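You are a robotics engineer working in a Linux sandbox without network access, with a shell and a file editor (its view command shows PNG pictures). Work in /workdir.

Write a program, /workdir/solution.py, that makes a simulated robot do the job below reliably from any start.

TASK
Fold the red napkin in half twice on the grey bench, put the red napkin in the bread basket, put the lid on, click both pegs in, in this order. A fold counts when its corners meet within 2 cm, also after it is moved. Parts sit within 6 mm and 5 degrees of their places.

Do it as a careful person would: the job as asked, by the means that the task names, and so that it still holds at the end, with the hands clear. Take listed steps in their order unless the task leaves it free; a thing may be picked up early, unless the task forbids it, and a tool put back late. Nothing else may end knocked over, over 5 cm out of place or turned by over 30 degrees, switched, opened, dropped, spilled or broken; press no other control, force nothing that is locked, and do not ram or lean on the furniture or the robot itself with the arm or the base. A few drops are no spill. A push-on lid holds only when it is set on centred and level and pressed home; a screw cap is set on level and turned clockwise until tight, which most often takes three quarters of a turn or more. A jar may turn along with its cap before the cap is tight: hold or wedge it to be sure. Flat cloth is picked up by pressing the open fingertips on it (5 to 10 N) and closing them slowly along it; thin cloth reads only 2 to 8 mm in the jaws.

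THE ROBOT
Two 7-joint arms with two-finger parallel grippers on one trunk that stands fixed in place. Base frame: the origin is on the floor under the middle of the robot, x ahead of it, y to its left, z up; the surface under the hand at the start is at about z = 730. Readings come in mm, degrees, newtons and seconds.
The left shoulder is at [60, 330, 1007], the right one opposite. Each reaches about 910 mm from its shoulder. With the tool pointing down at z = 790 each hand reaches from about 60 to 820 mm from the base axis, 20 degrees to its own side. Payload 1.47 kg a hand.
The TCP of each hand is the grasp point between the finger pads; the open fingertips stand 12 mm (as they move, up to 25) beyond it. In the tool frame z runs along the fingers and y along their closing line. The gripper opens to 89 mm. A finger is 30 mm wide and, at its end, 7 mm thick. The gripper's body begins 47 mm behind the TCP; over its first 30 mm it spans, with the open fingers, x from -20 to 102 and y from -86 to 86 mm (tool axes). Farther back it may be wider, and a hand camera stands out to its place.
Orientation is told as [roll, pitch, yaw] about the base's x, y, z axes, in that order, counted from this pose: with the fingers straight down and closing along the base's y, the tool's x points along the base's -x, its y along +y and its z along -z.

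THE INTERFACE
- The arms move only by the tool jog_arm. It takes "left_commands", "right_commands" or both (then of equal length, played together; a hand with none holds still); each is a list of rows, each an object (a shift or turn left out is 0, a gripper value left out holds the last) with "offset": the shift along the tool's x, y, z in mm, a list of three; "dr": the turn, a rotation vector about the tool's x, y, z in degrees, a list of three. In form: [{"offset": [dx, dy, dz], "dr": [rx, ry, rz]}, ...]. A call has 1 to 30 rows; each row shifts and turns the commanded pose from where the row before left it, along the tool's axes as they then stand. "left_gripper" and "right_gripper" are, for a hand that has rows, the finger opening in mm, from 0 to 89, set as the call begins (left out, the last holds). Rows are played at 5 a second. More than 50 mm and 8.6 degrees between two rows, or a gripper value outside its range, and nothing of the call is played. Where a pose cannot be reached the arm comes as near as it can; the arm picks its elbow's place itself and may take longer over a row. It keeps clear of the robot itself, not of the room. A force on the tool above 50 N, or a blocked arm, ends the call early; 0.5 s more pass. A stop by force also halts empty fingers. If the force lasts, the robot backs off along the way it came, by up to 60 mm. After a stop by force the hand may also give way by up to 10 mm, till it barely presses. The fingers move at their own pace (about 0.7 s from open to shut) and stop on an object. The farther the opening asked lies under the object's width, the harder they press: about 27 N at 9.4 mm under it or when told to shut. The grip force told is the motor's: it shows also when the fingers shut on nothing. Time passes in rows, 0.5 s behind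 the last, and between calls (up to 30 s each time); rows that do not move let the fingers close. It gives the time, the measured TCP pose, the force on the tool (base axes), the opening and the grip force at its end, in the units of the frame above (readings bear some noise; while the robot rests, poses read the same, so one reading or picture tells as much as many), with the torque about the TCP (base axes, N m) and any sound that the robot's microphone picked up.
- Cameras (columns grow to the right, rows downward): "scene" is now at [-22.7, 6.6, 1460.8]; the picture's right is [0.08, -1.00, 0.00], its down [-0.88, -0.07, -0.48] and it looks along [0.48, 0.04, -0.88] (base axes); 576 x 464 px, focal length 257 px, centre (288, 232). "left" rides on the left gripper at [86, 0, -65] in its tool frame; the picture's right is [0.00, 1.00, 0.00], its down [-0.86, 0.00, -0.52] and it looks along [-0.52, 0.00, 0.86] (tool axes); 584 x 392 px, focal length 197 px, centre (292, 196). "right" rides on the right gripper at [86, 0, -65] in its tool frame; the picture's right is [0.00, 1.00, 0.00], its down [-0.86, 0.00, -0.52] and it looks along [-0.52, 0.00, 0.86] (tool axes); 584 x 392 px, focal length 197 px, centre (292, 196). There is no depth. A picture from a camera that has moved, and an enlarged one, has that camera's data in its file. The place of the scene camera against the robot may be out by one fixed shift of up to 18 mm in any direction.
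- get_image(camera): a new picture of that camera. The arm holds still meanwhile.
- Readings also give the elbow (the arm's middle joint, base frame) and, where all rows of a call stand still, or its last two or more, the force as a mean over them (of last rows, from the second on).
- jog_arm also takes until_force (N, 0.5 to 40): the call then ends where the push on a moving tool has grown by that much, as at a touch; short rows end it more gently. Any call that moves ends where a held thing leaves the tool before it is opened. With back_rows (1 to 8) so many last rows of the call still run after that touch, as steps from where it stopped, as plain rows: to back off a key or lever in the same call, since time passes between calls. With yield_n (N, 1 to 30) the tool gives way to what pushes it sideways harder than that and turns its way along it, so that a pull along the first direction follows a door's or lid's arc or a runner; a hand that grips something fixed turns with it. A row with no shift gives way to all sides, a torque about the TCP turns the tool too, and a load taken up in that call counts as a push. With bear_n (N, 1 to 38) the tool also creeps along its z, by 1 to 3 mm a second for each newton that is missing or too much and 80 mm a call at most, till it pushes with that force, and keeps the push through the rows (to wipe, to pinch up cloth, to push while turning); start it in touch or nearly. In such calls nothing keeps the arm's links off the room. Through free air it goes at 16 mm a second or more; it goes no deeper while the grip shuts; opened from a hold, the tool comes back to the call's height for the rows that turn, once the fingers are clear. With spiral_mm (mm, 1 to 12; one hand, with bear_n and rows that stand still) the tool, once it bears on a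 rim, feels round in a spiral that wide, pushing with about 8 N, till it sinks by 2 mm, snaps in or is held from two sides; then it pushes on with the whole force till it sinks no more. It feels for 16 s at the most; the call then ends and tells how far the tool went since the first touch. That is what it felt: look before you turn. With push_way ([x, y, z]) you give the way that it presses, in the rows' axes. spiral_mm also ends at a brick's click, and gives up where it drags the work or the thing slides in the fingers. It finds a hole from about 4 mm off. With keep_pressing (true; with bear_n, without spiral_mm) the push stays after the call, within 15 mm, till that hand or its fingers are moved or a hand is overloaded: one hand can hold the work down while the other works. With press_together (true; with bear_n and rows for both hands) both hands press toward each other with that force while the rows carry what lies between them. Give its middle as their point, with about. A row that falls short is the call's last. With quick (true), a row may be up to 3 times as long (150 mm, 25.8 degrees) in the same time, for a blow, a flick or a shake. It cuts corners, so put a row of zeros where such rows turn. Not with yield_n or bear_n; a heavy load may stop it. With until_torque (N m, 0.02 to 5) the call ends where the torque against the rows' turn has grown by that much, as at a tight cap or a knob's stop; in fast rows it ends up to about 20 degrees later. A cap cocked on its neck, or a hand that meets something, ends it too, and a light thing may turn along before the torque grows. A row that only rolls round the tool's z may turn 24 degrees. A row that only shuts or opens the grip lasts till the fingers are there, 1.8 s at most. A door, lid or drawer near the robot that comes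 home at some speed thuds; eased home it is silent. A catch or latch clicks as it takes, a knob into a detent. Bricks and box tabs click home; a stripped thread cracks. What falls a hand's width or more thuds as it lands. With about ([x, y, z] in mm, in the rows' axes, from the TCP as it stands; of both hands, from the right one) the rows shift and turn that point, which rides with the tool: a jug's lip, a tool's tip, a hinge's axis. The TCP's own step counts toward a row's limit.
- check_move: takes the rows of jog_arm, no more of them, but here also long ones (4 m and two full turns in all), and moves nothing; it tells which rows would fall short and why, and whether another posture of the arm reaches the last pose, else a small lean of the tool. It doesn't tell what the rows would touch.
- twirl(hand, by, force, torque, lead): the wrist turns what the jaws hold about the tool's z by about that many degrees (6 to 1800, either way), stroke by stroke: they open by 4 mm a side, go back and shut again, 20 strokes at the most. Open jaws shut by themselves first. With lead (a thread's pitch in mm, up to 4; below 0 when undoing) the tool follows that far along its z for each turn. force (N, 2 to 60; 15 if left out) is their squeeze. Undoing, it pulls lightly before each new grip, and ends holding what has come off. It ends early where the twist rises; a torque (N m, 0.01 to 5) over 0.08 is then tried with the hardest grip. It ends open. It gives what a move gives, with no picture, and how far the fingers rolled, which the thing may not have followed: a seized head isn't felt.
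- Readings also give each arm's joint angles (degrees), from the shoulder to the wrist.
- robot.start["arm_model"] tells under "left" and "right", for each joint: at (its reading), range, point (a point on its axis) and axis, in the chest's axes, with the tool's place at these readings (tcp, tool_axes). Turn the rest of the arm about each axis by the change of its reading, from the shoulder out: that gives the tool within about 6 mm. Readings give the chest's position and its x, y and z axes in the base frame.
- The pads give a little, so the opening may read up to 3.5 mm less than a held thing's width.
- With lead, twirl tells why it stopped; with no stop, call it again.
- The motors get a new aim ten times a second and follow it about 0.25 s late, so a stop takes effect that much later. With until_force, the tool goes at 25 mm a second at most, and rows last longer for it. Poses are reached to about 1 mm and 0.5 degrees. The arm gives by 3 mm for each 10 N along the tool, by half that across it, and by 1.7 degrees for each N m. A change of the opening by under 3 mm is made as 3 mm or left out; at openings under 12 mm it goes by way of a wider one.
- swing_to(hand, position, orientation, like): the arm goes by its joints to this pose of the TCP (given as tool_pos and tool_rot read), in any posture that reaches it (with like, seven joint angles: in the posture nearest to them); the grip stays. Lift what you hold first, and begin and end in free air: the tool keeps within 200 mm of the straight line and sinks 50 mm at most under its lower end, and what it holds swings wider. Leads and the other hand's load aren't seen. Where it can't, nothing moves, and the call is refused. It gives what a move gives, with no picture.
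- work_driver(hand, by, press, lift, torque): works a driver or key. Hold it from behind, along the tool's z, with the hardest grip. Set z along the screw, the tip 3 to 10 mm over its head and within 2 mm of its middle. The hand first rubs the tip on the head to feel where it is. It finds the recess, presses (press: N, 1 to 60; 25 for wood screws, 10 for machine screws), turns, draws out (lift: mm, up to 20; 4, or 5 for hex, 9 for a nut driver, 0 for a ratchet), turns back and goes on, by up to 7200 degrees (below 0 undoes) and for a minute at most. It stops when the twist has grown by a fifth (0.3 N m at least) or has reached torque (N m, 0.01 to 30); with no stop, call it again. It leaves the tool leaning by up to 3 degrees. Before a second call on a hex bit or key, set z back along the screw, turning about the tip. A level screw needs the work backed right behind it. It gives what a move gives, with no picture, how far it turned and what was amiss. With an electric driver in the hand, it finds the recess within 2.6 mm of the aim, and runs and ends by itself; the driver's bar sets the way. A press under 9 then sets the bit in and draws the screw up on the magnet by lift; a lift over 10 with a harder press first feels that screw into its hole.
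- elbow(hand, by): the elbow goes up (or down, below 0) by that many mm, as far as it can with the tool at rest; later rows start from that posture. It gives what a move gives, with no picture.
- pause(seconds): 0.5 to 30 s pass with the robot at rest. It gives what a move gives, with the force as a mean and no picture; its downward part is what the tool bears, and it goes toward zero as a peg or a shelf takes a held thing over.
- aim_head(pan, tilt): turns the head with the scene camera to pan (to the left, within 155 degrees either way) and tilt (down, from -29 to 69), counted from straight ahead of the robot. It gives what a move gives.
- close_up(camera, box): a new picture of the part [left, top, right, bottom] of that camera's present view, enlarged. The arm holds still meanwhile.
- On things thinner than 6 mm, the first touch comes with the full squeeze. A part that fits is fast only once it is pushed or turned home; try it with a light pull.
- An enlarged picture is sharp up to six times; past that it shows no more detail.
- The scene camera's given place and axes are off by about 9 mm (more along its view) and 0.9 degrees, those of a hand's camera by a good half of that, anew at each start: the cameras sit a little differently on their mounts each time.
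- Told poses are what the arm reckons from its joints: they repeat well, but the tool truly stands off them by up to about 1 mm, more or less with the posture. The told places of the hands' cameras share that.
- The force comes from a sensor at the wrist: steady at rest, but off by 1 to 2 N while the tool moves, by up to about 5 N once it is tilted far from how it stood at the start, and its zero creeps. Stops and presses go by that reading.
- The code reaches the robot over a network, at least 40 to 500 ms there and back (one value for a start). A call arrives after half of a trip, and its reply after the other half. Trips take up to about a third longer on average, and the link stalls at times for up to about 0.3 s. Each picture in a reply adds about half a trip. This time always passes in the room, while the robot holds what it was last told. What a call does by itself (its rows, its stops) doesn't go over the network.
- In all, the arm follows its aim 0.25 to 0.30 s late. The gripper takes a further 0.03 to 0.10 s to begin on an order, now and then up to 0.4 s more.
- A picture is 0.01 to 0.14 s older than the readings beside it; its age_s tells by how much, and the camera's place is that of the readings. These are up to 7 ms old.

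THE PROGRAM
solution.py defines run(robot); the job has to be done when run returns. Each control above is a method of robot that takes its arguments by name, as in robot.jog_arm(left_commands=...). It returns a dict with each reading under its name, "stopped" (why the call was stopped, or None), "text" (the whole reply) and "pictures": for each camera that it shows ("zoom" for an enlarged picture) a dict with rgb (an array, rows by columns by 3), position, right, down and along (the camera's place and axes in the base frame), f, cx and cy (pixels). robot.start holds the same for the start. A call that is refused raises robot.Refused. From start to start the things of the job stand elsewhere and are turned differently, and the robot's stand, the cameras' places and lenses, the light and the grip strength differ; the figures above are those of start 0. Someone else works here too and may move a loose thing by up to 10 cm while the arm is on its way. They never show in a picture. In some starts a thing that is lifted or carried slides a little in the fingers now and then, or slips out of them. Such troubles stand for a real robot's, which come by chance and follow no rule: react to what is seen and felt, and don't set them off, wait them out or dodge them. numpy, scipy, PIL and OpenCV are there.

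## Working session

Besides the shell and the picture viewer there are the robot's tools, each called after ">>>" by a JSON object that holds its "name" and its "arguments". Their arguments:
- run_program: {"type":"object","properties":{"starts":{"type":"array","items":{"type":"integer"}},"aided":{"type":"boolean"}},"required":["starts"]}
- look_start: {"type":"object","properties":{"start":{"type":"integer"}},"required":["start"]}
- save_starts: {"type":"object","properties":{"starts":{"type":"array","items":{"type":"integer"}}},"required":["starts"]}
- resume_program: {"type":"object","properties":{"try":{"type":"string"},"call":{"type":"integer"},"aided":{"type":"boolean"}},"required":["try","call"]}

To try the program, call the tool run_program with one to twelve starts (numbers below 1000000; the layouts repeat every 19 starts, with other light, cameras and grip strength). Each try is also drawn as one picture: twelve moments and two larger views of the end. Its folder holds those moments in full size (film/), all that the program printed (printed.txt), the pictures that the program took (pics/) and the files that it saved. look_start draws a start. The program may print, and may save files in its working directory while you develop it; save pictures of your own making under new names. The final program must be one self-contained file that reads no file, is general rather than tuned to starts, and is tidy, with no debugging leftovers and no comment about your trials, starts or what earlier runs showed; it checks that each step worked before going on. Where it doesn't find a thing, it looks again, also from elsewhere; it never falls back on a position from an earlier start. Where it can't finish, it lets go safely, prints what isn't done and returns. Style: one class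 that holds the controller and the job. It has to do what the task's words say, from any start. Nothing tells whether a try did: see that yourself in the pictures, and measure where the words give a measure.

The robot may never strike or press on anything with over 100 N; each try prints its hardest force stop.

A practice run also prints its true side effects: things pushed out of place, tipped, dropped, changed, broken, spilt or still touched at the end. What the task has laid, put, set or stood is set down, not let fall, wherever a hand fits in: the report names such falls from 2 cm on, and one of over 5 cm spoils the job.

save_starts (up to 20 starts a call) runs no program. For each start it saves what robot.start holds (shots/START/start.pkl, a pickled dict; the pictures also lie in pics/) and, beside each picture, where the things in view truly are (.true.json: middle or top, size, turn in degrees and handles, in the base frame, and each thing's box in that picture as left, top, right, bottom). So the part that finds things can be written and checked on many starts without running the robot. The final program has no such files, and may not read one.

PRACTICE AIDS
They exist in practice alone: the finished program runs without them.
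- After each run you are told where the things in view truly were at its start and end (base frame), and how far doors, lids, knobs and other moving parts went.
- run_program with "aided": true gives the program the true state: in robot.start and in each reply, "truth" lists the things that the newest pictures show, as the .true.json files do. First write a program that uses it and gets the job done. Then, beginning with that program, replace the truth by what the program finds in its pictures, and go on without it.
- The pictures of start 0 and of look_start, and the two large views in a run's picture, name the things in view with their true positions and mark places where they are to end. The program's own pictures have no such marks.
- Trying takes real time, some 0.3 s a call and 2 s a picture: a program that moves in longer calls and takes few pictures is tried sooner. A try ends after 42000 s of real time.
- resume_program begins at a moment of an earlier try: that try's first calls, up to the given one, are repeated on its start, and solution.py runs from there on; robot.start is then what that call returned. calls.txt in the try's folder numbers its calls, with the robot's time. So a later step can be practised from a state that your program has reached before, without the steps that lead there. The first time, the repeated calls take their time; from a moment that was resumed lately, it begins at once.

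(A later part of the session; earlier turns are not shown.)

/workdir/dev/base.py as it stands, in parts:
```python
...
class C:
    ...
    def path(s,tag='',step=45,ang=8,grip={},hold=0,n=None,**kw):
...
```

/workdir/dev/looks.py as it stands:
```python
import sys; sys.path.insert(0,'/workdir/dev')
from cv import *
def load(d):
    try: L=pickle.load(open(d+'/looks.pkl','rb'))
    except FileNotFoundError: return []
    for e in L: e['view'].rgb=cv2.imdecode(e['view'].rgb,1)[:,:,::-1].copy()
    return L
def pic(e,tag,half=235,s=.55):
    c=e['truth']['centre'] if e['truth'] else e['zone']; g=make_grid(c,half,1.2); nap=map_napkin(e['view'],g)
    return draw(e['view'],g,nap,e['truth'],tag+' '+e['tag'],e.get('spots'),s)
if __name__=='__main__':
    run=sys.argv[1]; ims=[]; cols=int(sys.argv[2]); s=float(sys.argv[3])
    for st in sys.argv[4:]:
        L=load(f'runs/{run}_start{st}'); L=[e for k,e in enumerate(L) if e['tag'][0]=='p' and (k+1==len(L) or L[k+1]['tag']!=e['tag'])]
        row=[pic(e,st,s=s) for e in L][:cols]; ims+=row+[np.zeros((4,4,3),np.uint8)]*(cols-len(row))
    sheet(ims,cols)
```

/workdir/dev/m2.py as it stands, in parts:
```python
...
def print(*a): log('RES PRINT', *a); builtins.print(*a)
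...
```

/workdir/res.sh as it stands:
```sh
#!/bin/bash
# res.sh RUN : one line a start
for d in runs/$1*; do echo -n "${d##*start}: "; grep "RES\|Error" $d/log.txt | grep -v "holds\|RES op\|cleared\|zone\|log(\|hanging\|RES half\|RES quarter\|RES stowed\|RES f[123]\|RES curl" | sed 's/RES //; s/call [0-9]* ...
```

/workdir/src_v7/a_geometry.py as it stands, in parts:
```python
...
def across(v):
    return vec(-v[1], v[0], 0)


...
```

```bash
cd /workdir; ./res.sh 112 | cut -c1-900; echo; ./res.sh 116 | cut -c1-900
```

```text
39: p0s 0.26|p1 0.65|p1s 0.84|p2 0.97|p2s 0.98|curl c1 true 7.0 seen 11 dir -45|FLIP|p3 0.99|p3s 1.0|p4 0.97|p4s 0.97|p5 0.98|p5s 0.99|p6 1.0|p6s 1.0|p7 0.97|p7s 0.99|p8 0.98|p8s 0.99|p9 0.97|p9s 0.97|p10 0.97|p10s 0.99|p11 0.95|p11s 0.97|p12 0.97|p12s 0.98|p13 0.98|p13s 0.98|p14 0.97|p14s 0.99|
40: p0s 0.32|!something slipped out of a hand|p0s 0.32|p1 0.74|p1s 0.89|p2 0.91|p2s 1.0|curl c1 true 1.0 seen -1 dir -45|curl c3 true 1.0 seen 3 dir 135|half true 5 seen 9|ridge 3.0 3.0|!the ridge in the napkin was missed|half true 15 seen 99|TOP|p1 0.31|TOP|p2 0.49|p3 0.78|p3s 0.87|p4 0.97|p4s 0.97|p5 0.97|p5s 1.0|p6 0.96|p6s 1.0|p7 0.99|p7s 1.0|p8 0.98|p8s 0.98|
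41: p0s 0.2|p1 0.38|p2 0.93|p2s 0.98|p3 0.95|p3s 0.99|curl c1 true 14.0 seen 8 dir 44|curl c3 true 12.0 seen 13 dir -136|half true 25 seen 14|ridge 3.3 3.3|quarter true 27 seen 15|scoop 5.6|p0s 0.22|TOP|p1 0.46|p2 0.68|p2s 0.72|p3 0.98|p3s 1.0|p4 0.99|curl c3 true 10.0 seen 11 dir -45|FLIP|p5 0.98|curl c3 true 11.0 seen 11 dir -44|curl c1 true 15.0 seen 12 dir 136|half true 21 seen 14|ridge 3.6 0.0|!the ridge in the napkin was missed|half true 11 seen 99|TOP|
42: p0s 0.3|!the lid is no longer where it was|p0s 0.3|!the lid is no longer where it was|p0s 0.3|!the lid is no longer where it was|p0s 0.3|!the lid is no longer where it was|p0s 0.3|!the lid is no longer where it was|p0s 0.3|!the lid is no longer where it was|p0s 0.3|!the lid is no longer where it was|p0s 0.3|!the lid is no longer where it was|p0s 0.3|!the lid is no longer where it was|p0s 0.3|!the lid is no longer where it was|p0s 0.3|!the lid is no longer where it was|p0s 0.3|!the lid is no longer where it was|p0s 0.3|!the lid is no longer where it was|p0s 0.3|!the lid is no longer where it was|p0s 0.3|!the lid is no longer where it was|p0s 0.3|!the lid is no longer where it was|p0s 0.3|!the lid is no longer where it was|p0s 0.3|!the lid is no longer where it was|p0s 0.3|!the lid is no longer where it was|p0s 0.3|!the lid is no longer where it was|p0s 0.3|!the lid is no longer where 
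43: p0s 0.32|p1 0.78|p1s 0.87|p2 0.98|p2s 0.99|curl c3 true 1.0 seen 0 dir 45|curl c1 true 1.0 seen -2 dir -135|half true 4 seen 6|ridge 3.7 3.9|quarter true 10 seen 10|scoop 3.7|scoop 3.2|scoop 3.7|!not all layers of the napkin were caught|quarter true 26 seen 29|TOP|p1 0.24|TOP|p2 0.19|TOP|p3 0.19|TOP|p4 0.22|TOP|p5 0.2|TOP|p6 0.27|TOP|p7 0.33|p8 0.8|p8s 0.84|
44: p0s 0.27|p1 0.45|p2 0.94|p2s 0.97|curl c3 true 1.0 seen -1 dir 46|curl c1 true 1.0 seen 2 dir -134|half true 6 seen 8|ridge 2.7 3.2|quarter true 14 seen 9|scoop 6.5|stowed true 11 seen 12|part True min 27|!something slipped out of a hand|part True min 31|!something slipped out of a hand|!the lid or the basket is not seen|!something slipped out of a hand|!the lid or the basket is not seen|part True min 40|!the peg does not enter its hole|!the lid or the basket is not seen|!the peg does not enter its hole|part True min 50|PRINT The job is done.|
45: p0s 0.31|p1 0.63|p1s 0.76|p2 1.0|curl c1 true 13.0 seen 12 dir 45|FLIP|p3 1.0|curl c3 true 13.0 seen 9 dir -44|curl c1 true 6.0 seen 5 dir 136|half true 13 seen 16|ridge 2.9 3.6|quarter true 16 seen 10|scoop 4.3|stowed true 16 seen 15|part True min 25|!something slipped out of a hand|!the lid lies askew|part True min 31|part True min 34|part True min 39|PRINT The job is done.|
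47: p0s 0.28|p1 0.61|p1s 0.77|!row 8 (left hand): the force on the tool passed i|p2s 0.68|TOP|p3 0.83|p3s 0.97|curl c1 true 7.0 seen 7 dir 43|curl c3 true 1.0 seen 3 dir -137|half true 7 seen 14|ridge 2.7 3.5|quarter true 60 seen 99|TOP|p1 0.56|p2 0.56|TOP|p3 0.65|p3s 0.65|p4 0.97|p4s 0.98|curl c3 true 3.0 seen 3 dir 45|curl c1 true 15.0 seen 16 dir -135|FLIP|p5 0.99|p5s 1.0|curl c1 true 8.0 seen 4 dir 46|curl c3 true 2.0 seen 4 dir -134|half true 13 seen 17|ridge 2.7 3.9|quarter true 12 seen 12|scoop 5.9|
48: p0s 0.28|p1 0.8|p1s 0.97|curl c1 true 1.0 seen 1 dir -47|curl c3 true 1.0 seen -1 dir 133|half true 6 seen 10|ridge 3.1 2.8|!the ridge in the napkin was missed|half true 13 seen 99|TOP|p1 0.23|TOP|p2 0.25|TOP|p3 0.29|TOP|p4 0.47|p5 0.64|p5s 0.69|p6 0.66|p6s 0.89|p7 0.92|p7s 0.96|!row 13 (left hand): the arm was blocked (hand on |p8s 0.56|TOP|p9 0.45|TOP|p10 0.7|p10s 0.7|
49: p0s 0.22|p1 0.4|p2 0.81|p2s 0.86|p3 0.96|p3s 0.98|curl c1 true 22.0 seen 21 dir 44|FLIP|p4 0.98|curl c1 true 1.0 seen 0 dir 42|curl c3 true 1.0 seen 1 dir -138|half true 9 seen 6|ridge 3.6 3.9|quarter true 9 seen 11|scoop 5.2|stowed true 9 seen 8|part True min 35|!something slipped out of a hand|part True min 38|!something slipped out of a hand|part True min 43|!something slipped out of a hand|part True min 50|PRINT The job is done.|
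50: p0s 0.25|p1 0.45|p2 0.64|p2s 0.69|p3 0.98|p3s 1.0|curl c3 true 1.0 seen 0 dir -45|curl c1 true 1.0 seen 0 dir 135|half true 4 seen 15|ridge 4.0 4.0|quarter true 12 seen 9|scoop 4.7|stowed true 13 seen 9|part True min 34|part True min 37|part True min 40|part True min 45|PRINT The job is done.|
51: p0s 0.3|p1 0.71|p1s 0.88|p2 0.98|p2s 1.0|curl c1 true 15.0 seen 13 dir -46|FLIP|p3 0.99|curl c3 true 10.0 seen 8 dir 45|curl c1 true 1.0 seen 2 dir -135|half true 9 seen 15|ridge 2.7 3.1|quarter true 17 seen 17|TOP|p1 0.56|p2 0.76|p2s 0.97|curl c3 true 3.0 seen 2 dir 46|curl c1 true 1.0 seen 2 dir -134|half true 6 seen 17|ridge 2.7 4.1|quarter true 13 seen 14|scoop 4.8|stowed true 50 seen 99|p0s 0.26|TOP|p1 0.33|p2 0.41|

54: p0s 0.3|p1 0.66|p1s 0.74|p2 0.98|p2s 1.0|curl c3 true 2.0 seen 2 dir 45|curl c1 true 4.0 seen 5 dir -135|half true 3 seen 11|ridge 2.9 4.0|quarter true 10 seen 10|scoop 45.2|scoop 12.4|!not all layers of the napkin were caught|quarter true 11 seen 10|scoop 46.4|scoop 11.5|!not all layers of the napkin were caught|quarter true 12 seen 12|scoop 46.4|scoop 7.9|stowed true 33 seen 99|p0s 0.3|TOP|p1 0.46|p2 0.91|p2s 0.93|p3 0.97|p3s 0.98|curl c1 true 1.0 seen 8 dir -45|curl c3 true 2.0 seen 2 dir 135|half true 4 seen 13|ridge 2.9 2.0|!the ridge in the napkin was missed|half true 24 seen 99|TOP|
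55: p0s 0.31|p1 0.8|p1s 0.99|curl c1 true 3.0 seen 5 dir -43|curl c3 true 1.0 seen 10 dir 137|half true 10 seen 8|ridge 3.5 2.9|quarter true 38 seen 33|TOP|p1 0.46|TOP|p2 0.45|TOP|p3 0.48|TOP|p4 0.67|p4s 0.67|p5 0.88|p5s 0.92|p6 0.97|curl c1 true 1.0 seen 6 dir 44|curl c3 true 5.0 seen 14 dir -136|FLIP|p7 0.97|curl c3 true 1.0 seen 11 dir -45|FLIP|p8 0.99|curl c1 true 6.0 seen 10 dir -43|curl c3 true 9.0 seen 8 dir 137|half true 14 seen 6|ridge 3.5 3.5|quarter true 16 seen 9|scoop 46.1|scoop 4.5|stowed true 32 seen 20|part True min 70|!the lid does not sink onto the basket|part True min 78|!something slipped out of a hand|part True min 84|part True min 91|PRINT The job is done.|
56: p0s 0.27|p1 0.56|p2 0.77|p2s 0.92|PLOUGH|p2g 0.92|p3 0.97|curl c1 true 2.0 seen 3 dir 45|curl c3 true 1.0 seen 12 dir -135|FLIP|p4 0.89|p4s 0.91|p5 0.99|curl c3 true 1.0 seen 5 dir -43|curl c1 true 13.0 seen 13 dir 137|FLIP|p6 0.91|p6s 0.91|p7 0.99|curl c3 true 4.0 seen 19 dir -50|FLIP|!a hand does not get to its place|p8s 0.99|curl c3 true 4.0 seen 18 dir -50|FLIP|p9 0.97|curl c1 true 19.0 seen 15 dir -43|curl c3 true 1.0 seen 21 dir 137|FLIP|p10 0.9|p10s 0.91|p11 0.97|p11s 1.0|PLOUGH|p11g 1.0|curl c1 true 1.0 seen 7 dir -45|curl c3 true 5.0 seen 5 dir 135|half true 7 seen 11|ridge 3.2 3.2|!it found no way there; nothing moved|quarter true 14 seen 9|scoop 46.4|scoop 12.4|!not all layers of the napkin were caught|quarter true 13 seen 10|scoop 46.4|scoop 12.4|!not all layers of the napkin were caught|quarter true 19 seen 99|TOP|
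58: p0s 0.26|p1 0.68|p1s 0.81|p2 0.95|p2s 0.98|curl c3 true 2.0 seen 4 dir 46|curl c1 true 3.0 seen 4 dir -134|half true 3 seen 10|ridge 2.9 12.3|!the ridge in the napkin was missed|half true 4 seen 99|TOP|p1 0.45|TOP|p2 0.32|TOP|p3 0.46|p4 0.81|p4s 0.97|PLOUGH|p4g 0.98|FLIP|p5 0.99|curl c1 true 5.0 seen 3 dir 41|curl c3 true 20.0 seen 23 dir -139|FLIP|p6 0.96|p6s 0.98|PLOUGH|p6g 0.98|FLIP|p7 0.9|p7s 0.91|
59: p0s 0.32|p1 0.7|p1s 0.94|p2 0.96|curl c1 true 1.0 seen 13 dir -44|FLIP|p3 0.89|p3s 0.9|p4 0.98|curl c3 true 16.0 seen 15 dir 45|FLIP|p5 1.0|p5s 1.0|PLOUGH|p5g 1.0|FLIP|p6 1.0|p6s 1.0|PLOUGH|p6g 1.0|curl c1 true 14.0 seen 13 dir -45|FLIP|p7 0.99|p7s 1.0|PLOUGH|p7g 1.0|FLIP|p8 0.9|p8s 0.92|p9 0.9|p9s 0.89|p10 0.89|p10s 0.89|p11 0.89|p11s 0.9|p12 0.89|p12s 0.92|p13 0.9|
60: p0s 0.2|!the peg was missed|p0s 0.2|p1 0.38|p2 0.46|p3 0.81|p3s 0.86|p4 0.97|curl c1 true 16.0 seen 18 dir 46|FLIP|p5 0.99|curl c3 true 2.0 seen 3 dir 45|curl c1 true 1.0 seen 15 dir -135|FLIP|p6 0.95|p6s 0.98|PLOUGH|p6g 0.94|FLIP|p7 0.99|curl c1 true 1.0 seen 10 dir 47|curl c3 true 8.0 seen 7 dir -133|half true 8 seen 10|ridge 3.6 3.6|quarter true 16 seen 11|scoop 44.1|scoop 3.6|stowed true 31 seen 12|part True min 48|!the lid does not sink onto the basket|part True min 53|!something slipped out of a hand|part True min 62|part True min 66|PRINT The job is done.|
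61: p0s 0.3|p1 0.37|p2 0.59|p2s 0.67|p3 0.92|p3s 0.98|curl c3 true 1.0 seen 1 dir 45|curl c1 true 1.0 seen 6 dir -135|half true 34 seen 13|ridge 3.9 3.5|quarter true 35 seen 8|scoop 42.9|scoop 13.3|!not all layers of the napkin were caught|quarter true 30 seen 10|scoop 44.9|scoop 12.5|!not all layers of the napkin were caught|quarter true 31 seen 15|scoop 46.4|scoop 12.1|!not all layers of the napkin were caught|quarter true 31 seen 18|TOP|p1 0.24|TOP|p2 0.31|
62: p0s 0.32|p1 0.8|p1s 0.85|p2 0.97|p2s 1.0|curl c3 true 2.0 seen 2 dir 45|curl c1 true 1.0 seen 11 dir -135|FLIP|!the napkin was not caught|p3s 0.86|p4 0.78|p4s 0.85|p5 0.97|curl c3 true 1.0 seen 6 dir -41|curl c1 true 2.0 seen 15 dir 139|FLIP|p6 0.97|curl c3 true 16.0 seen 20 dir -43|FLIP|p7 0.97|p7s 0.97|PLOUGH|p7g 0.98|FLIP|p8 0.99|p8s 1.0|PLOUGH|p8g 1.0|curl c1 true 11.0 seen 8 dir 44|curl c3 true 17.0 seen 15 dir -136|half true 9 seen 15|ridge 4.3 4.0|quarter true 25 seen 19|TOP|p1 0.49|TOP|p2 0.49|TOP|
63: p0s 0.27|p1 0.37|p2 0.76|p2s 0.89|p3 0.97|p3s 0.98|curl c3 true 1.0 seen 2 dir -45|curl c1 true 25.0 seen 28 dir 135|FLIP|p4 0.9|p4s 0.9|p5 0.89|p5s 0.91|p6 1.0|curl c1 true 1.0 seen 15 dir 45|FLIP|p7 1.0|curl c3 true 3.0 seen 2 dir -46|curl c1 true 19.0 seen 19 dir 134|FLIP|p8 0.91|p8s 0.91|p9 0.97|p9s 0.98|PLOUGH|p9g 0.98|curl c3 true 1.0 seen 11 dir -45|curl c1 true 13.0 seen 14 dir 135|half true 21 seen 17|ridge 2.8 3.7|quarter true 13 seen 10|scoop 43.7|scoop 12.7|!not all layers of the napkin were caught|quarter true 14 seen 12|scoop 45.9|scoop 4.7|stowed true 19 seen 17|part True min 69|!the knob was missed|part True min 74|part True min 78|part True min 83|PRINT The job is done.|
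64: p0s 0.31|p1 0.6|p1s 0.79|p2 1.0|curl c1 true 13.0 seen 12 dir 44|FLIP|p3 0.99|curl c3 true 16.0 seen 12 dir -42|FLIP|p4 0.99|p4s 0.98|PLOUGH|p4g 0.98|FLIP|p5 0.89|p5s 0.91|p6 0.97|p6s 1.0|curl c1 true 9.0 seen 8 dir 45|curl c3 true 13.0 seen 17 dir -135|FLIP|p7 0.98|curl c1 true 10.0 seen 9 dir 44|curl c3 true 1.0 seen 8 dir -136|half true 17 seen 19|TOP|p1 0.43|TOP|p2 0.46|TOP|p3 0.49|TOP|p4 0.44|TOP|p5 0.59|p5s 0.61|p6 0.92|
65: p0s 0.3|p1 0.96|curl c3 true 2.0 seen 1 dir 44|curl c1 true 1.0 seen 4 dir -136|half true 8 seen 7|ridge 3.2 2.1|quarter true 121 seen 99|TOP|p1 0.21|TOP|p2 0.33|p3 0.46|p4 0.88|p4s 0.88|p5 0.95|p5s 0.95|p6 0.96|p6s 0.98|curl c3 true 1.0 seen 6 dir 44|curl c1 true 1.0 seen 2 dir -136|half true 6 seen 18|TOP|p1 0.49|TOP|p2 0.5|TOP|
66: p0s 0.28|p1 0.8|p1s 0.97|curl c1 true 1.0 seen 5 dir -47|curl c3 true 1.0 seen 4 dir 133|half true 9 seen 17|TOP|p1 0.96|p1s 0.99|curl c1 true 6.0 seen 8 dir -44|curl c3 true 1.0 seen 8 dir 136|half true 10 seen 20|TOP|p1 0.45|TOP|p2 0.47|TOP|p3 0.46|TOP|p4 0.48|TOP|p5 0.48|TOP|p6 0.51|TOP|p7 0.73|p7s 0.88|p8 0.96|p8s 0.98|PLOUGH|p8g 0.98|curl c1 true 15.0 seen 16 dir 45|FLIP|
```

```bash
cd /workdir; cat dev/z1.py dev/z3.py dev/ed.py dev/tips2.py dev/tags.py; ls runs | awk -F_ '{print $1}' | uniq -c | tail -25
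```

```text
def run_no(): return int(os.path.basename(os.getcwd()).split('_')[0])
def saved_napkin(path):
    l = [l for l in pickle.load(open(path + '/looks.pkl', 'rb')) if l['tag'] == 'quarter'][-1]
    v = SimpleNamespace(**vars(l['view'])); v.rgb = cv2.imdecode(v.rgb, 1)[:, :, ::-1].copy()
    return map_napkin(v, make_grid(at(l['truth']['centre']), (290, 250), 1.2))
def tips(job, tag, hands=('right',)):
    for h in hands:
        L = job.lens[h]; (u, v), f = L.centre, L.f
        rgb = job.robot.close_up(camera=h, box=[int(u - .36 * f), int(v + .05 * f), int(u + .36 * f), int(v + .53 * f)])['pictures']['zoom']['rgb']
        im = np.ascontiguousarray(np.asarray(rgb)[:, :, ::-1]); cv2.putText(im, f'{tag} {h[0]} {job.opening(h)}', (4, 22), 0, .8, (0, 255, 255), 2)
        _tips.append(im); cv2.imwrite('tip_%02d.png' % len(_tips), im)
def cop(job, tag):
    p = job.pose('right'); F = p.axes.T @ job.force('right'); T = p.axes.T @ vec(*job.state['right_torque']) * 1000
    low = fingertips(p, job.opening('right'))[:, 2] - 730
    log('RES', tag, 'op', job.opening('right'), 'lean', p.lean[:2].round(1), 'F', F.round(1), 'cop', round((T[0] + 23 * F[1]) / F[2]), 'tips', low.round(1))
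def stack(job, tag, out):
    Q = own(job); m = Q.mean(0); d = Q - m
    log('RES', tag.ljust(7), int(spatial.distance.pdist(Q).max()), 'mean', m.round(), ' '.join('(%d,%d,%d)' % (q @ out, q @ across(out), q[2]) for q in d), 'op', job.opening('right'))
def scoop(job, edge, out, yaw, thick, gain, outside=5, widths=(46, 34, 22), force=8):
    def posed(width):
        tilt = np.degrees(np.arcsin(thick / (width + 7)))
        return make_pose(edge + (outside - widths[0] / 2 - gain * (widths[0] - width) / 2) * out, yaw, -tilt * out)
    job.press({'right': posed(widths[0])}, widths[0], force); cop(job, 'pressed'); tips(job, 'pressed')
    for width in widths[1:]:
        p = posed(width); p.tip[2] = job.pose('right').tip[2]
        job.move({'right': p}, grip=width, bear_n=force, settle=1); cop(job, 'step'); tips(job, 'step')
    p = posed(widths[-1]); p.tip = job.pose('right').tip - gain * (widths[-1] - 6) / 2 * out
    job.move({'right': p}, step=3., grip=0, bear_n=force); job.hold(['right'], 1, grip=0, bear_n=force); cop(job, 'shut'); tips(job, 'shut')
    job.move({'right': shifted(job.pose('right'), UP * 12)}); tips(job, 'lifted'); stack(job, 'lifted', out)
def main(job):
    global JOB
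    JOB = job; restore(job, '../105_start19/state_quarter37.pkl'); nap = saved_napkin('../105_start19')
    centre, way, sizes = bounding_box(nap, 0); out = -across(way); edge = centre + sizes[1] / 2 * out
    yaw = job.pose('right').yaw; yaw += wrap(bearing(out) + 90 - yaw, 180); log('RES', centre, sizes, yaw)
    VARIANT(job, nap, edge, out, yaw)
def VARIANT(job, nap, edge, out, yaw):
    stack(job, 'before', out); scoop(job, edge, out, yaw, 3.5, 1., 7)
def tilt_for(thick, width): return np.degrees(np.arcsin(thick / (width + 7)))
def steps_scoop(job, edge, out, yaw, steps, shots=()):
    """steps: width, depth of the inner pad, tilt, force (0: in the air at that height)"""
    posed = lambda width, depth, tilt, force: make_pose(edge + (max(width, 6) / 2 - depth) * out, yaw, -tilt * out)
    job.press({'right': posed(*steps[0])}, steps[0][0], steps[0][3]); cop(job, 'pressed')
    for k, s in enumerate(steps[1:], 1):
        p = posed(*s); p.tip[2] = job.pose('right').tip[2]
        if s[3] > 0: job.move({'right': p}, 10. if s[0] else 3., s[0], settle=1, bear_n=s[3])
        else:
            p = skimming(make_pose(at(p.tip), p.yaw, p.lean), s[0], -s[3] + 1.7); job.move({'right': p}, 10., s[0], settle=1)
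        cop(job, 'step')
        if k in shots: tips(job, 'step')
    job.move({'right': shifted(job.pose('right'), UP * 12)}); tips(job, 'lifted %d' % run_no()); stack(job, 'lifted', out)
    p = job.pose('right'); job.move({'right': [make_pose(p.tip + UP * 15 + 15 * out, p.yaw), make_pose(p.tip + UP * 60 + 90 * out, p.yaw)]}, 22., settle=1); stack(job, 'drawn', out)
    rgb = job.robot.get_image(camera='right')['pictures']['right']['rgb']; _tips.append(0); cv2.imwrite('tip_%02d.png' % len(_tips), np.asarray(rgb)[:, :, ::-1])
def still(widths, thick, force, outside=6):
    return [(w, widths[0] - outside, tilt_for(thick, max(w, 24)), force) for w in widths]
V = {
 108: (0, still((62, 50, 38, 26, 0), 2.3, 12)),
 109: (0, still((72, 60, 48), 2.3, 12) + [(24, 42, 7, 6), (0, 33, 7, 6)]),
 110: (0, still((50, 38, 26, 0), 2.3, 12)),
 111: (0, still((72, 60, 46), 2.3, 12) + [(46, 66, 0, -4), (0, 46, 0, -4)]),
}
def VARIANT(job, nap, edge, out, yaw):
    lat, steps = V[run_no()]; steps_scoop(job, edge + lat * across(out), out, yaw, steps, (2,))
def sub(path, old, new, count=1):
    s = open(path).read(); assert s.count(old) >= 1, (path, old[:60]); open(path, 'w').write(s.replace(old, new, count))
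def cut(path, start, end, new):
    s = open(path).read(); i = s.index(start); j = s.index(end, i) if end else len(s); open(path, 'w').write(s[:i] + new + s[j:])
G, H, B, C, D, E, F, J = ['/workdir/src/' + n + '.py' for n in 'a_geometry a_hand b_things c_cloth d_control e_rigid f_cloth g_job'.split()]
import sys,glob,cv2,numpy as np,re
kind,cols,s=sys.argv[1],int(sys.argv[2]),float(sys.argv[3]); ims=[]
for r in sys.argv[4:]:
    for d in sorted(glob.glob('/workdir/runs/'+r+'*')):
        tags=[]
        for l in open(d+'/log.txt'):
            if l.startswith('RES === ridge'): tags+=['open','ridge']
            if l.startswith('RES === scoop'): tags+=['scoop']
        for t,f in zip(tags,sorted(glob.glob(d+'/tip_*.png'))):
            if t in kind:
                im=cv2.imread(f); cv2.putText(im,d.split('start')[-1],(500,40),0,1.2,(0,255,255),3); ims.append(cv2.resize(im,(int(584*s),int(392*s)),interpolation=cv2.INTER_AREA))
ims+=[np.zeros_like(ims[0])]*(-len(ims)%cols)
cv2.imwrite('/workdir/view/m.png',np.vstack([np.hstack(ims[k:k+cols]) for k in range(0,len(ims),cols)]))
# tags.py RUN COLS SCALE HALF tag,tag starts...
import sys; sys.path.insert(0,'/workdir/dev')
from looks import *
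run=sys.argv[1]; cols=int(sys.argv[2]); s=float(sys.argv[3]); half=float(sys.argv[4]); tags=sys.argv[5].split(','); ims=[]
for d in sorted(glob.glob(f'runs/{run}_*')):
    st=d.split('start')[-1]
    if sys.argv[6:] and st not in sys.argv[6:]: continue
    for e in load(d):
        if e['tag'] in tags: ims.append(pic(e,st,half,s))
sheet(ims,cols)
      1 092
      1 093
      1 094
      1 095
      1 096
      1 097
      1 098
     12 099
      1 100
      1 101
      1 102
      1 103
      1 104
      1 105
      1 106
      1 107
      1 108
      1 109
      1 110
      1 111
     12 112
      1 113
      1 114
      1 115
     12 116
```

```bash
cd /workdir; cat dev/looks.py; grep "RES" runs/116_start61/log.txt | sed -n 1,200p | grep -A12 "curl c1 true 1.0 seen 6" | cut -c1-250; python - <<'E'
import sys; sys.path.insert(0,'/workdir/dev')
from looks import *
for run in ('099','112','116'):
  for d in sorted(glob.glob(f'runs/{run}_*')):
    for e in load(d):
        if e['tag'] in ('half','quarter') and e['truth']:
            Q=np.array(e['truth']['own_corners']); w=e['way']; m=Q.mean(0)
            if e['tag']=='half':
                u=(Q-m)@w; v=(Q-m)@across(w); s=''
                for side in (1,-1):
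                    k=[i for i in range(4) if v[i]*side>0]
                    if len(k)!=2: s+=' ??'; continue
                    k.sort(key=lambda i:Q[i,2]); a,b=k
                    s+=' | %s bot c%d z%d top c%d z%d d(%d,%d)'%('L' if side>0 else 'R',a,Q[a,2]-730,b,Q[b,2]-730,u[b]-u[a],side*(v[b]-v[a]))
                print(d[5:],'half',s)
E
```

```text
import sys; sys.path.insert(0,'/workdir/dev')
from cv import *
def load(d):
    try: L=pickle.load(open(d+'/looks.pkl','rb'))
    except FileNotFoundError: return []
    for e in L: e['view'].rgb=cv2.imdecode(e['view'].rgb,1)[:,:,::-1].copy()
    return L
def pic(e,tag,half=235,s=.55):
    c=e['truth']['centre'] if e['truth'] else e['zone']; g=make_grid(c,half,1.2); nap=map_napkin(e['view'],g)
    return draw(e['view'],g,nap,e['truth'],tag+' '+e['tag'],e.get('spots'),s)
if __name__=='__main__':
    run=sys.argv[1]; ims=[]; cols=int(sys.argv[2]); s=float(sys.argv[3])
    for st in sys.argv[4:]:
        L=load(f'runs/{run}_start{st}'); L=[e for k,e in enumerate(L) if e['tag'][0]=='p' and (k+1==len(L) or L[k+1]['tag']!=e['tag'])]
        row=[pic(e,st,s=s) for e in L][:cols]; ims+=row+[np.zeros((4,4,3),np.uint8)]*(cols-len(row))
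    sheet(ims,cols)
RES === curl c1 true 1.0 seen 6 dir -135
RES op [2.0, 2.3]
RES hanging [[421, 314, 27], [422, 312, 34], [715, 145, 21], [721, 159, 25]] max 339 open 0.1 top 199.0 op 2.0 2.3
RES f1 call 127 t 281 sides 34 321 33 332 diag 331 325 open 0.51 top 27.0
RES half call 127 t 281 sides 34 321 33 332 diag 331 325 open 0.51 top 27.0
RES === half true 34 seen 13
RES op [3.9]
RES === ridge 3.9 3.5
RES hanging [[718, 161, 34], [712, 135, 36], [722, 153, 31], [747, 166, 36]] max 46 open 0.06 top 204.0 op 3.5 3.9
RES f2 call 148 t 334 sides 26 16 26 25 diag 12 35 open 0.26 top 26.0
RES quarter call 148 t 334 sides 26 16 26 25 diag 12 35 open 0.26 top 26.0
RES === quarter true 35 seen 8
RES === scoop 42.9
099_start19 half  | L bot c1 z1 top c2 z1 d(13,2) | R bot c0 z1 top c3 z2 d(3,1)
099_start19 half  | L bot c1 z1 top c2 z1 d(0,0) | R bot c0 z1 top c3 z1 d(0,-2)
099_start21 half  | L bot c3 z1 top c0 z7 d(1,6) | R bot c2 z1 top c1 z4 d(0,-8)
099_start22 half  | L bot c3 z13 top c2 z15 d(2,0) | R bot c0 z1 top c1 z2 d(-8,-4)
099_start25 half  | L bot c0 z1 top c3 z1 d(-4,0) | R bot c2 z3 top c1 z9 d(4,-2)
099_start25 half  | L bot c1 z1 top c2 z1 d(2,7) | R bot c3 z1 top c0 z2 d(-7,9)
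099_start25 half  | L bot c1 z1 top c2 z1 d(9,-9) | R bot c0 z1 top c3 z1 d(6,-25)
099_start27 half  | L bot c0 z1 top c1 z1 d(-1,-19) | R bot c2 z5 top c3 z6 d(19,-22)
099_start31 half  | L bot c0 z1 top c3 z1 d(0,-8) | R bot c1 z4 top c2 z5 d(-1,-2)
099_start32 half  | L bot c0 z1 top c3 z1 d(-42,-37) | R bot c2 z1 top c1 z3 d(15,-1)
099_start33 half  | L bot c1 z1 top c2 z2 d(2,0) | R bot c0 z1 top c3 z2 d(1,-1)
099_start34 half  | L bot c3 z1 top c0 z3 d(2,5) | R bot c2 z1 top c1 z4 d(11,-8)
099_start34 half  | L bot c3 z6 top c0 z8 d(7,0) | R bot c2 z2 top c1 z11 d(-2,-10)
099_start35 half  | L bot c0 z1 top c3 z1 d(-3,-2) | R bot c2 z1 top c1 z2 d(-3,-3)
099_start36 half  | L bot c0 z1 top c3 z1 d(-1,-5) | R bot c2 z1 top c1 z8 d(3,-9)
099_start37 half  | L bot c0 z1 top c3 z1 d(-3,-3) | R bot c1 z1 top c2 z1 d(-1,1)
112_start40 half  | L bot c0 z1 top c3 z1 d(-2,-2) | R bot c2 z1 top c1 z2 d(-3,-3)
112_start40 half  | L bot c0 z2 top c3 z2 d(-6,13) | R bot c2 z1 top c1 z3 d(3,-12)
112_start41 half  | L bot c0 z1 top c3 z1 d(-3,-3) | R bot c2 z2 top c1 z16 d(-11,-17)
112_start41 half  | L bot c1 z1 top c2 z1 d(6,4) | R bot c0 z1 top c3 z14 d(-11,-13)
112_start41 half  | L bot c1 z1 top c2 z2 d(0,1) | R bot c0 z1 top c3 z2 d(1,-11)
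112_start43 half  | L bot c1 z2 top c2 z2 d(3,-2) | R bot c0 z1 top c3 z1 d(2,0)
112_start44 half  | L bot c1 z1 top c2 z1 d(0,0) | R bot c0 z1 top c3 z2 d(-6,0)
112_start45 half  | L bot c1 z4 top c0 z6 d(1,4) | R bot c2 z1 top c3 z14 d(-2,-3)
112_start47 half  | L bot c0 z1 top c3 z1 d(-7,-1) | R bot c2 z5 top c1 z9 d(1,-4)
112_start47 half  | L bot c3 z1 top c2 z14 d(3,-2) | R bot c0 z1 top c1 z8 d(-5,-2)
112_start48 half  | L bot c3 z1 top c0 z2 d(4,4) | R bot c1 z1 top c2 z1 d(0,3)
112_start48 half  | L bot c0 z2 top c3 z2 d(-2,12) | R bot c1 z1 top c2 z1 d(-5,12)
112_start49 half  | L bot c3 z1 top c2 z5 d(7,2) | R bot c0 z1 top c1 z2 d(-1,-1)
112_start50 half  | L bot c1 z4 top c0 z5 d(2,0) | R bot c2 z1 top c3 z2 d(-3,-2)
112_start51 half  | L bot c1 z1 top c0 z3 d(8,0) | R bot c2 z1 top c3 z6 d(0,0)
112_start51 half  | L bot c1 z5 top c0 z6 d(3,0) | R bot c2 z1 top c3 z3 d(-3,-5)
116_start54 half  | L bot c1 z1 top c2 z1 d(2,-2) | R bot c0 z1 top c3 z2 d(1,-1)
116_start54 half  | L bot c0 z1 top c3 z1 d(-1,1) | R bot c1 z1 top c2 z1 d(-2,3)
116_start54 half  | L bot c0 z1 top c3 z1 d(-9,22) | R bot c1 z1 top c2 z1 d(-1,4)
116_start55 half  | L bot c0 z1 top c3 z1 d(-7,-4) | R bot c2 z1 top c1 z5 d(5,-7)
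116_start55 half  | L bot c3 z1 top c0 z2 d(2,2) | R bot c2 z5 top c1 z8 d(10,-10)
116_start56 half  | L bot c0 z1 top c3 z1 d(0,-5) | R bot c1 z1 top c2 z1 d(-3,6)
116_start58 half  | L bot c1 z1 top c2 z1 d(3,-1) | R bot c0 z1 top c3 z4 d(0,-2)
116_start58 half  | L bot c1 z1 top c2 z1 d(1,-2) | R bot c0 z1 top c3 z4 d(-1,-2)
116_start60 half  | L bot c3 z1 top c2 z8 d(0,0) | R bot c0 z1 top c1 z1 d(2,-8)
116_start61 half  | L bot c1 z13 top c0 z27 d(29,8) | R bot c2 z1 top c3 z2 d(33,2)
116_start62 half  | L bot c3 z1 top c2 z10 d(1,0) | R bot c0 z4 top c1 z9 d(1,-4)
116_start63 half  | L bot c1 z2 top c0 z23 d(2,3) | R bot c2 z2 top c3 z3 d(1,-4)
116_start64 half  | L bot c3 z12 top c0 z15 d(12,12) | R bot c2 z4 top c1 z6 d(0,-2)
116_start65 half  | L bot c1 z1 top c0 z2 d(7,2) | R bot c2 z1 top c3 z3 d(5,2)
116_start65 half  | L bot c0 z1 top c1 z1 d(0,-2) | R bot c2 z6 top c3 z8 d(5,-3)
116_start66 half  | L bot c0 z1 top c3 z1 d(-1,-9) | R bot c2 z1 top c1 z3 d(0,-9)
116_start66 half  | L bot c0 z1 top c3 z1 d(-1,-9) | R bot c2 z1 top c1 z7 d(0,-8)
```

```bash
cd /workdir; grep -n "RES" runs/116_start61/log.txt | grep -B4 -A3 "half true 34" | cut -c1-200; grep -n "RES p3s\|RES curl" runs/116_start61/log.txt | head; python dev/tags.py 116 3 1.0 215 half,quarter 61; python - <<'E'
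import sys; sys.path.insert(0,'/workdir/dev')
from looks import *
for e in load('/workdir/runs/116_start61'):
    if e['tag'] in ('half','p3s','curl'): print(e['tag'],np.array(e['truth']['own_corners']).tolist(), e['truth'].get('size'))
E
```

```text
298:RES op [2.0, 2.3]
303:RES hanging [[421, 314, 27], [422, 312, 34], [715, 145, 21], [721, 159, 25]] max 339 open 0.1 top 199.0 op 2.0 2.3
317:RES f1 call 127 t 281 sides 34 321 33 332 diag 331 325 open 0.51 top 27.0
318:RES half call 127 t 281 sides 34 321 33 332 diag 331 325 open 0.51 top 27.0
320:RES === half true 34 seen 13
333:RES op [3.9]
343:RES === ridge 3.9 3.5
348:RES hanging [[718, 161, 34], [712, 135, 36], [722, 153, 31], [747, 166, 36]] max 46 open 0.06 top 204.0 op 3.5 3.9
264:RES p3s call 107 t 230 sides 338 344 341 345 diag 484 482 open 0.98 top 10.0
272:RES curl call 111 t 242 sides 338 344 341 345 diag 484 482 open 0.98 top 10.0
281:RES curl call 115 t 248 sides 338 344 341 345 diag 484 482 open 0.98 top 10.0
p3s [[381.0, 240.0, 731.0], [381.0, -98.0, 731.0], [725.0, -101.0, 735.0], [726.0, 240.0, 731.0]] None
curl [[381.0, 240.0, 731.0], [381.0, -98.0, 731.0], [725.0, -101.0, 735.0], [726.0, 240.0, 731.0]] None
curl [[381.0, 240.0, 731.0], [381.0, -98.0, 731.0], [725.0, -101.0, 735.0], [726.0, 240.0, 731.0]] None
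half [[395.0, 263.0, 757.0], [387.0, 233.0, 743.0], [667.0, 76.0, 731.0], [686.0, 104.0, 732.0]] None
```

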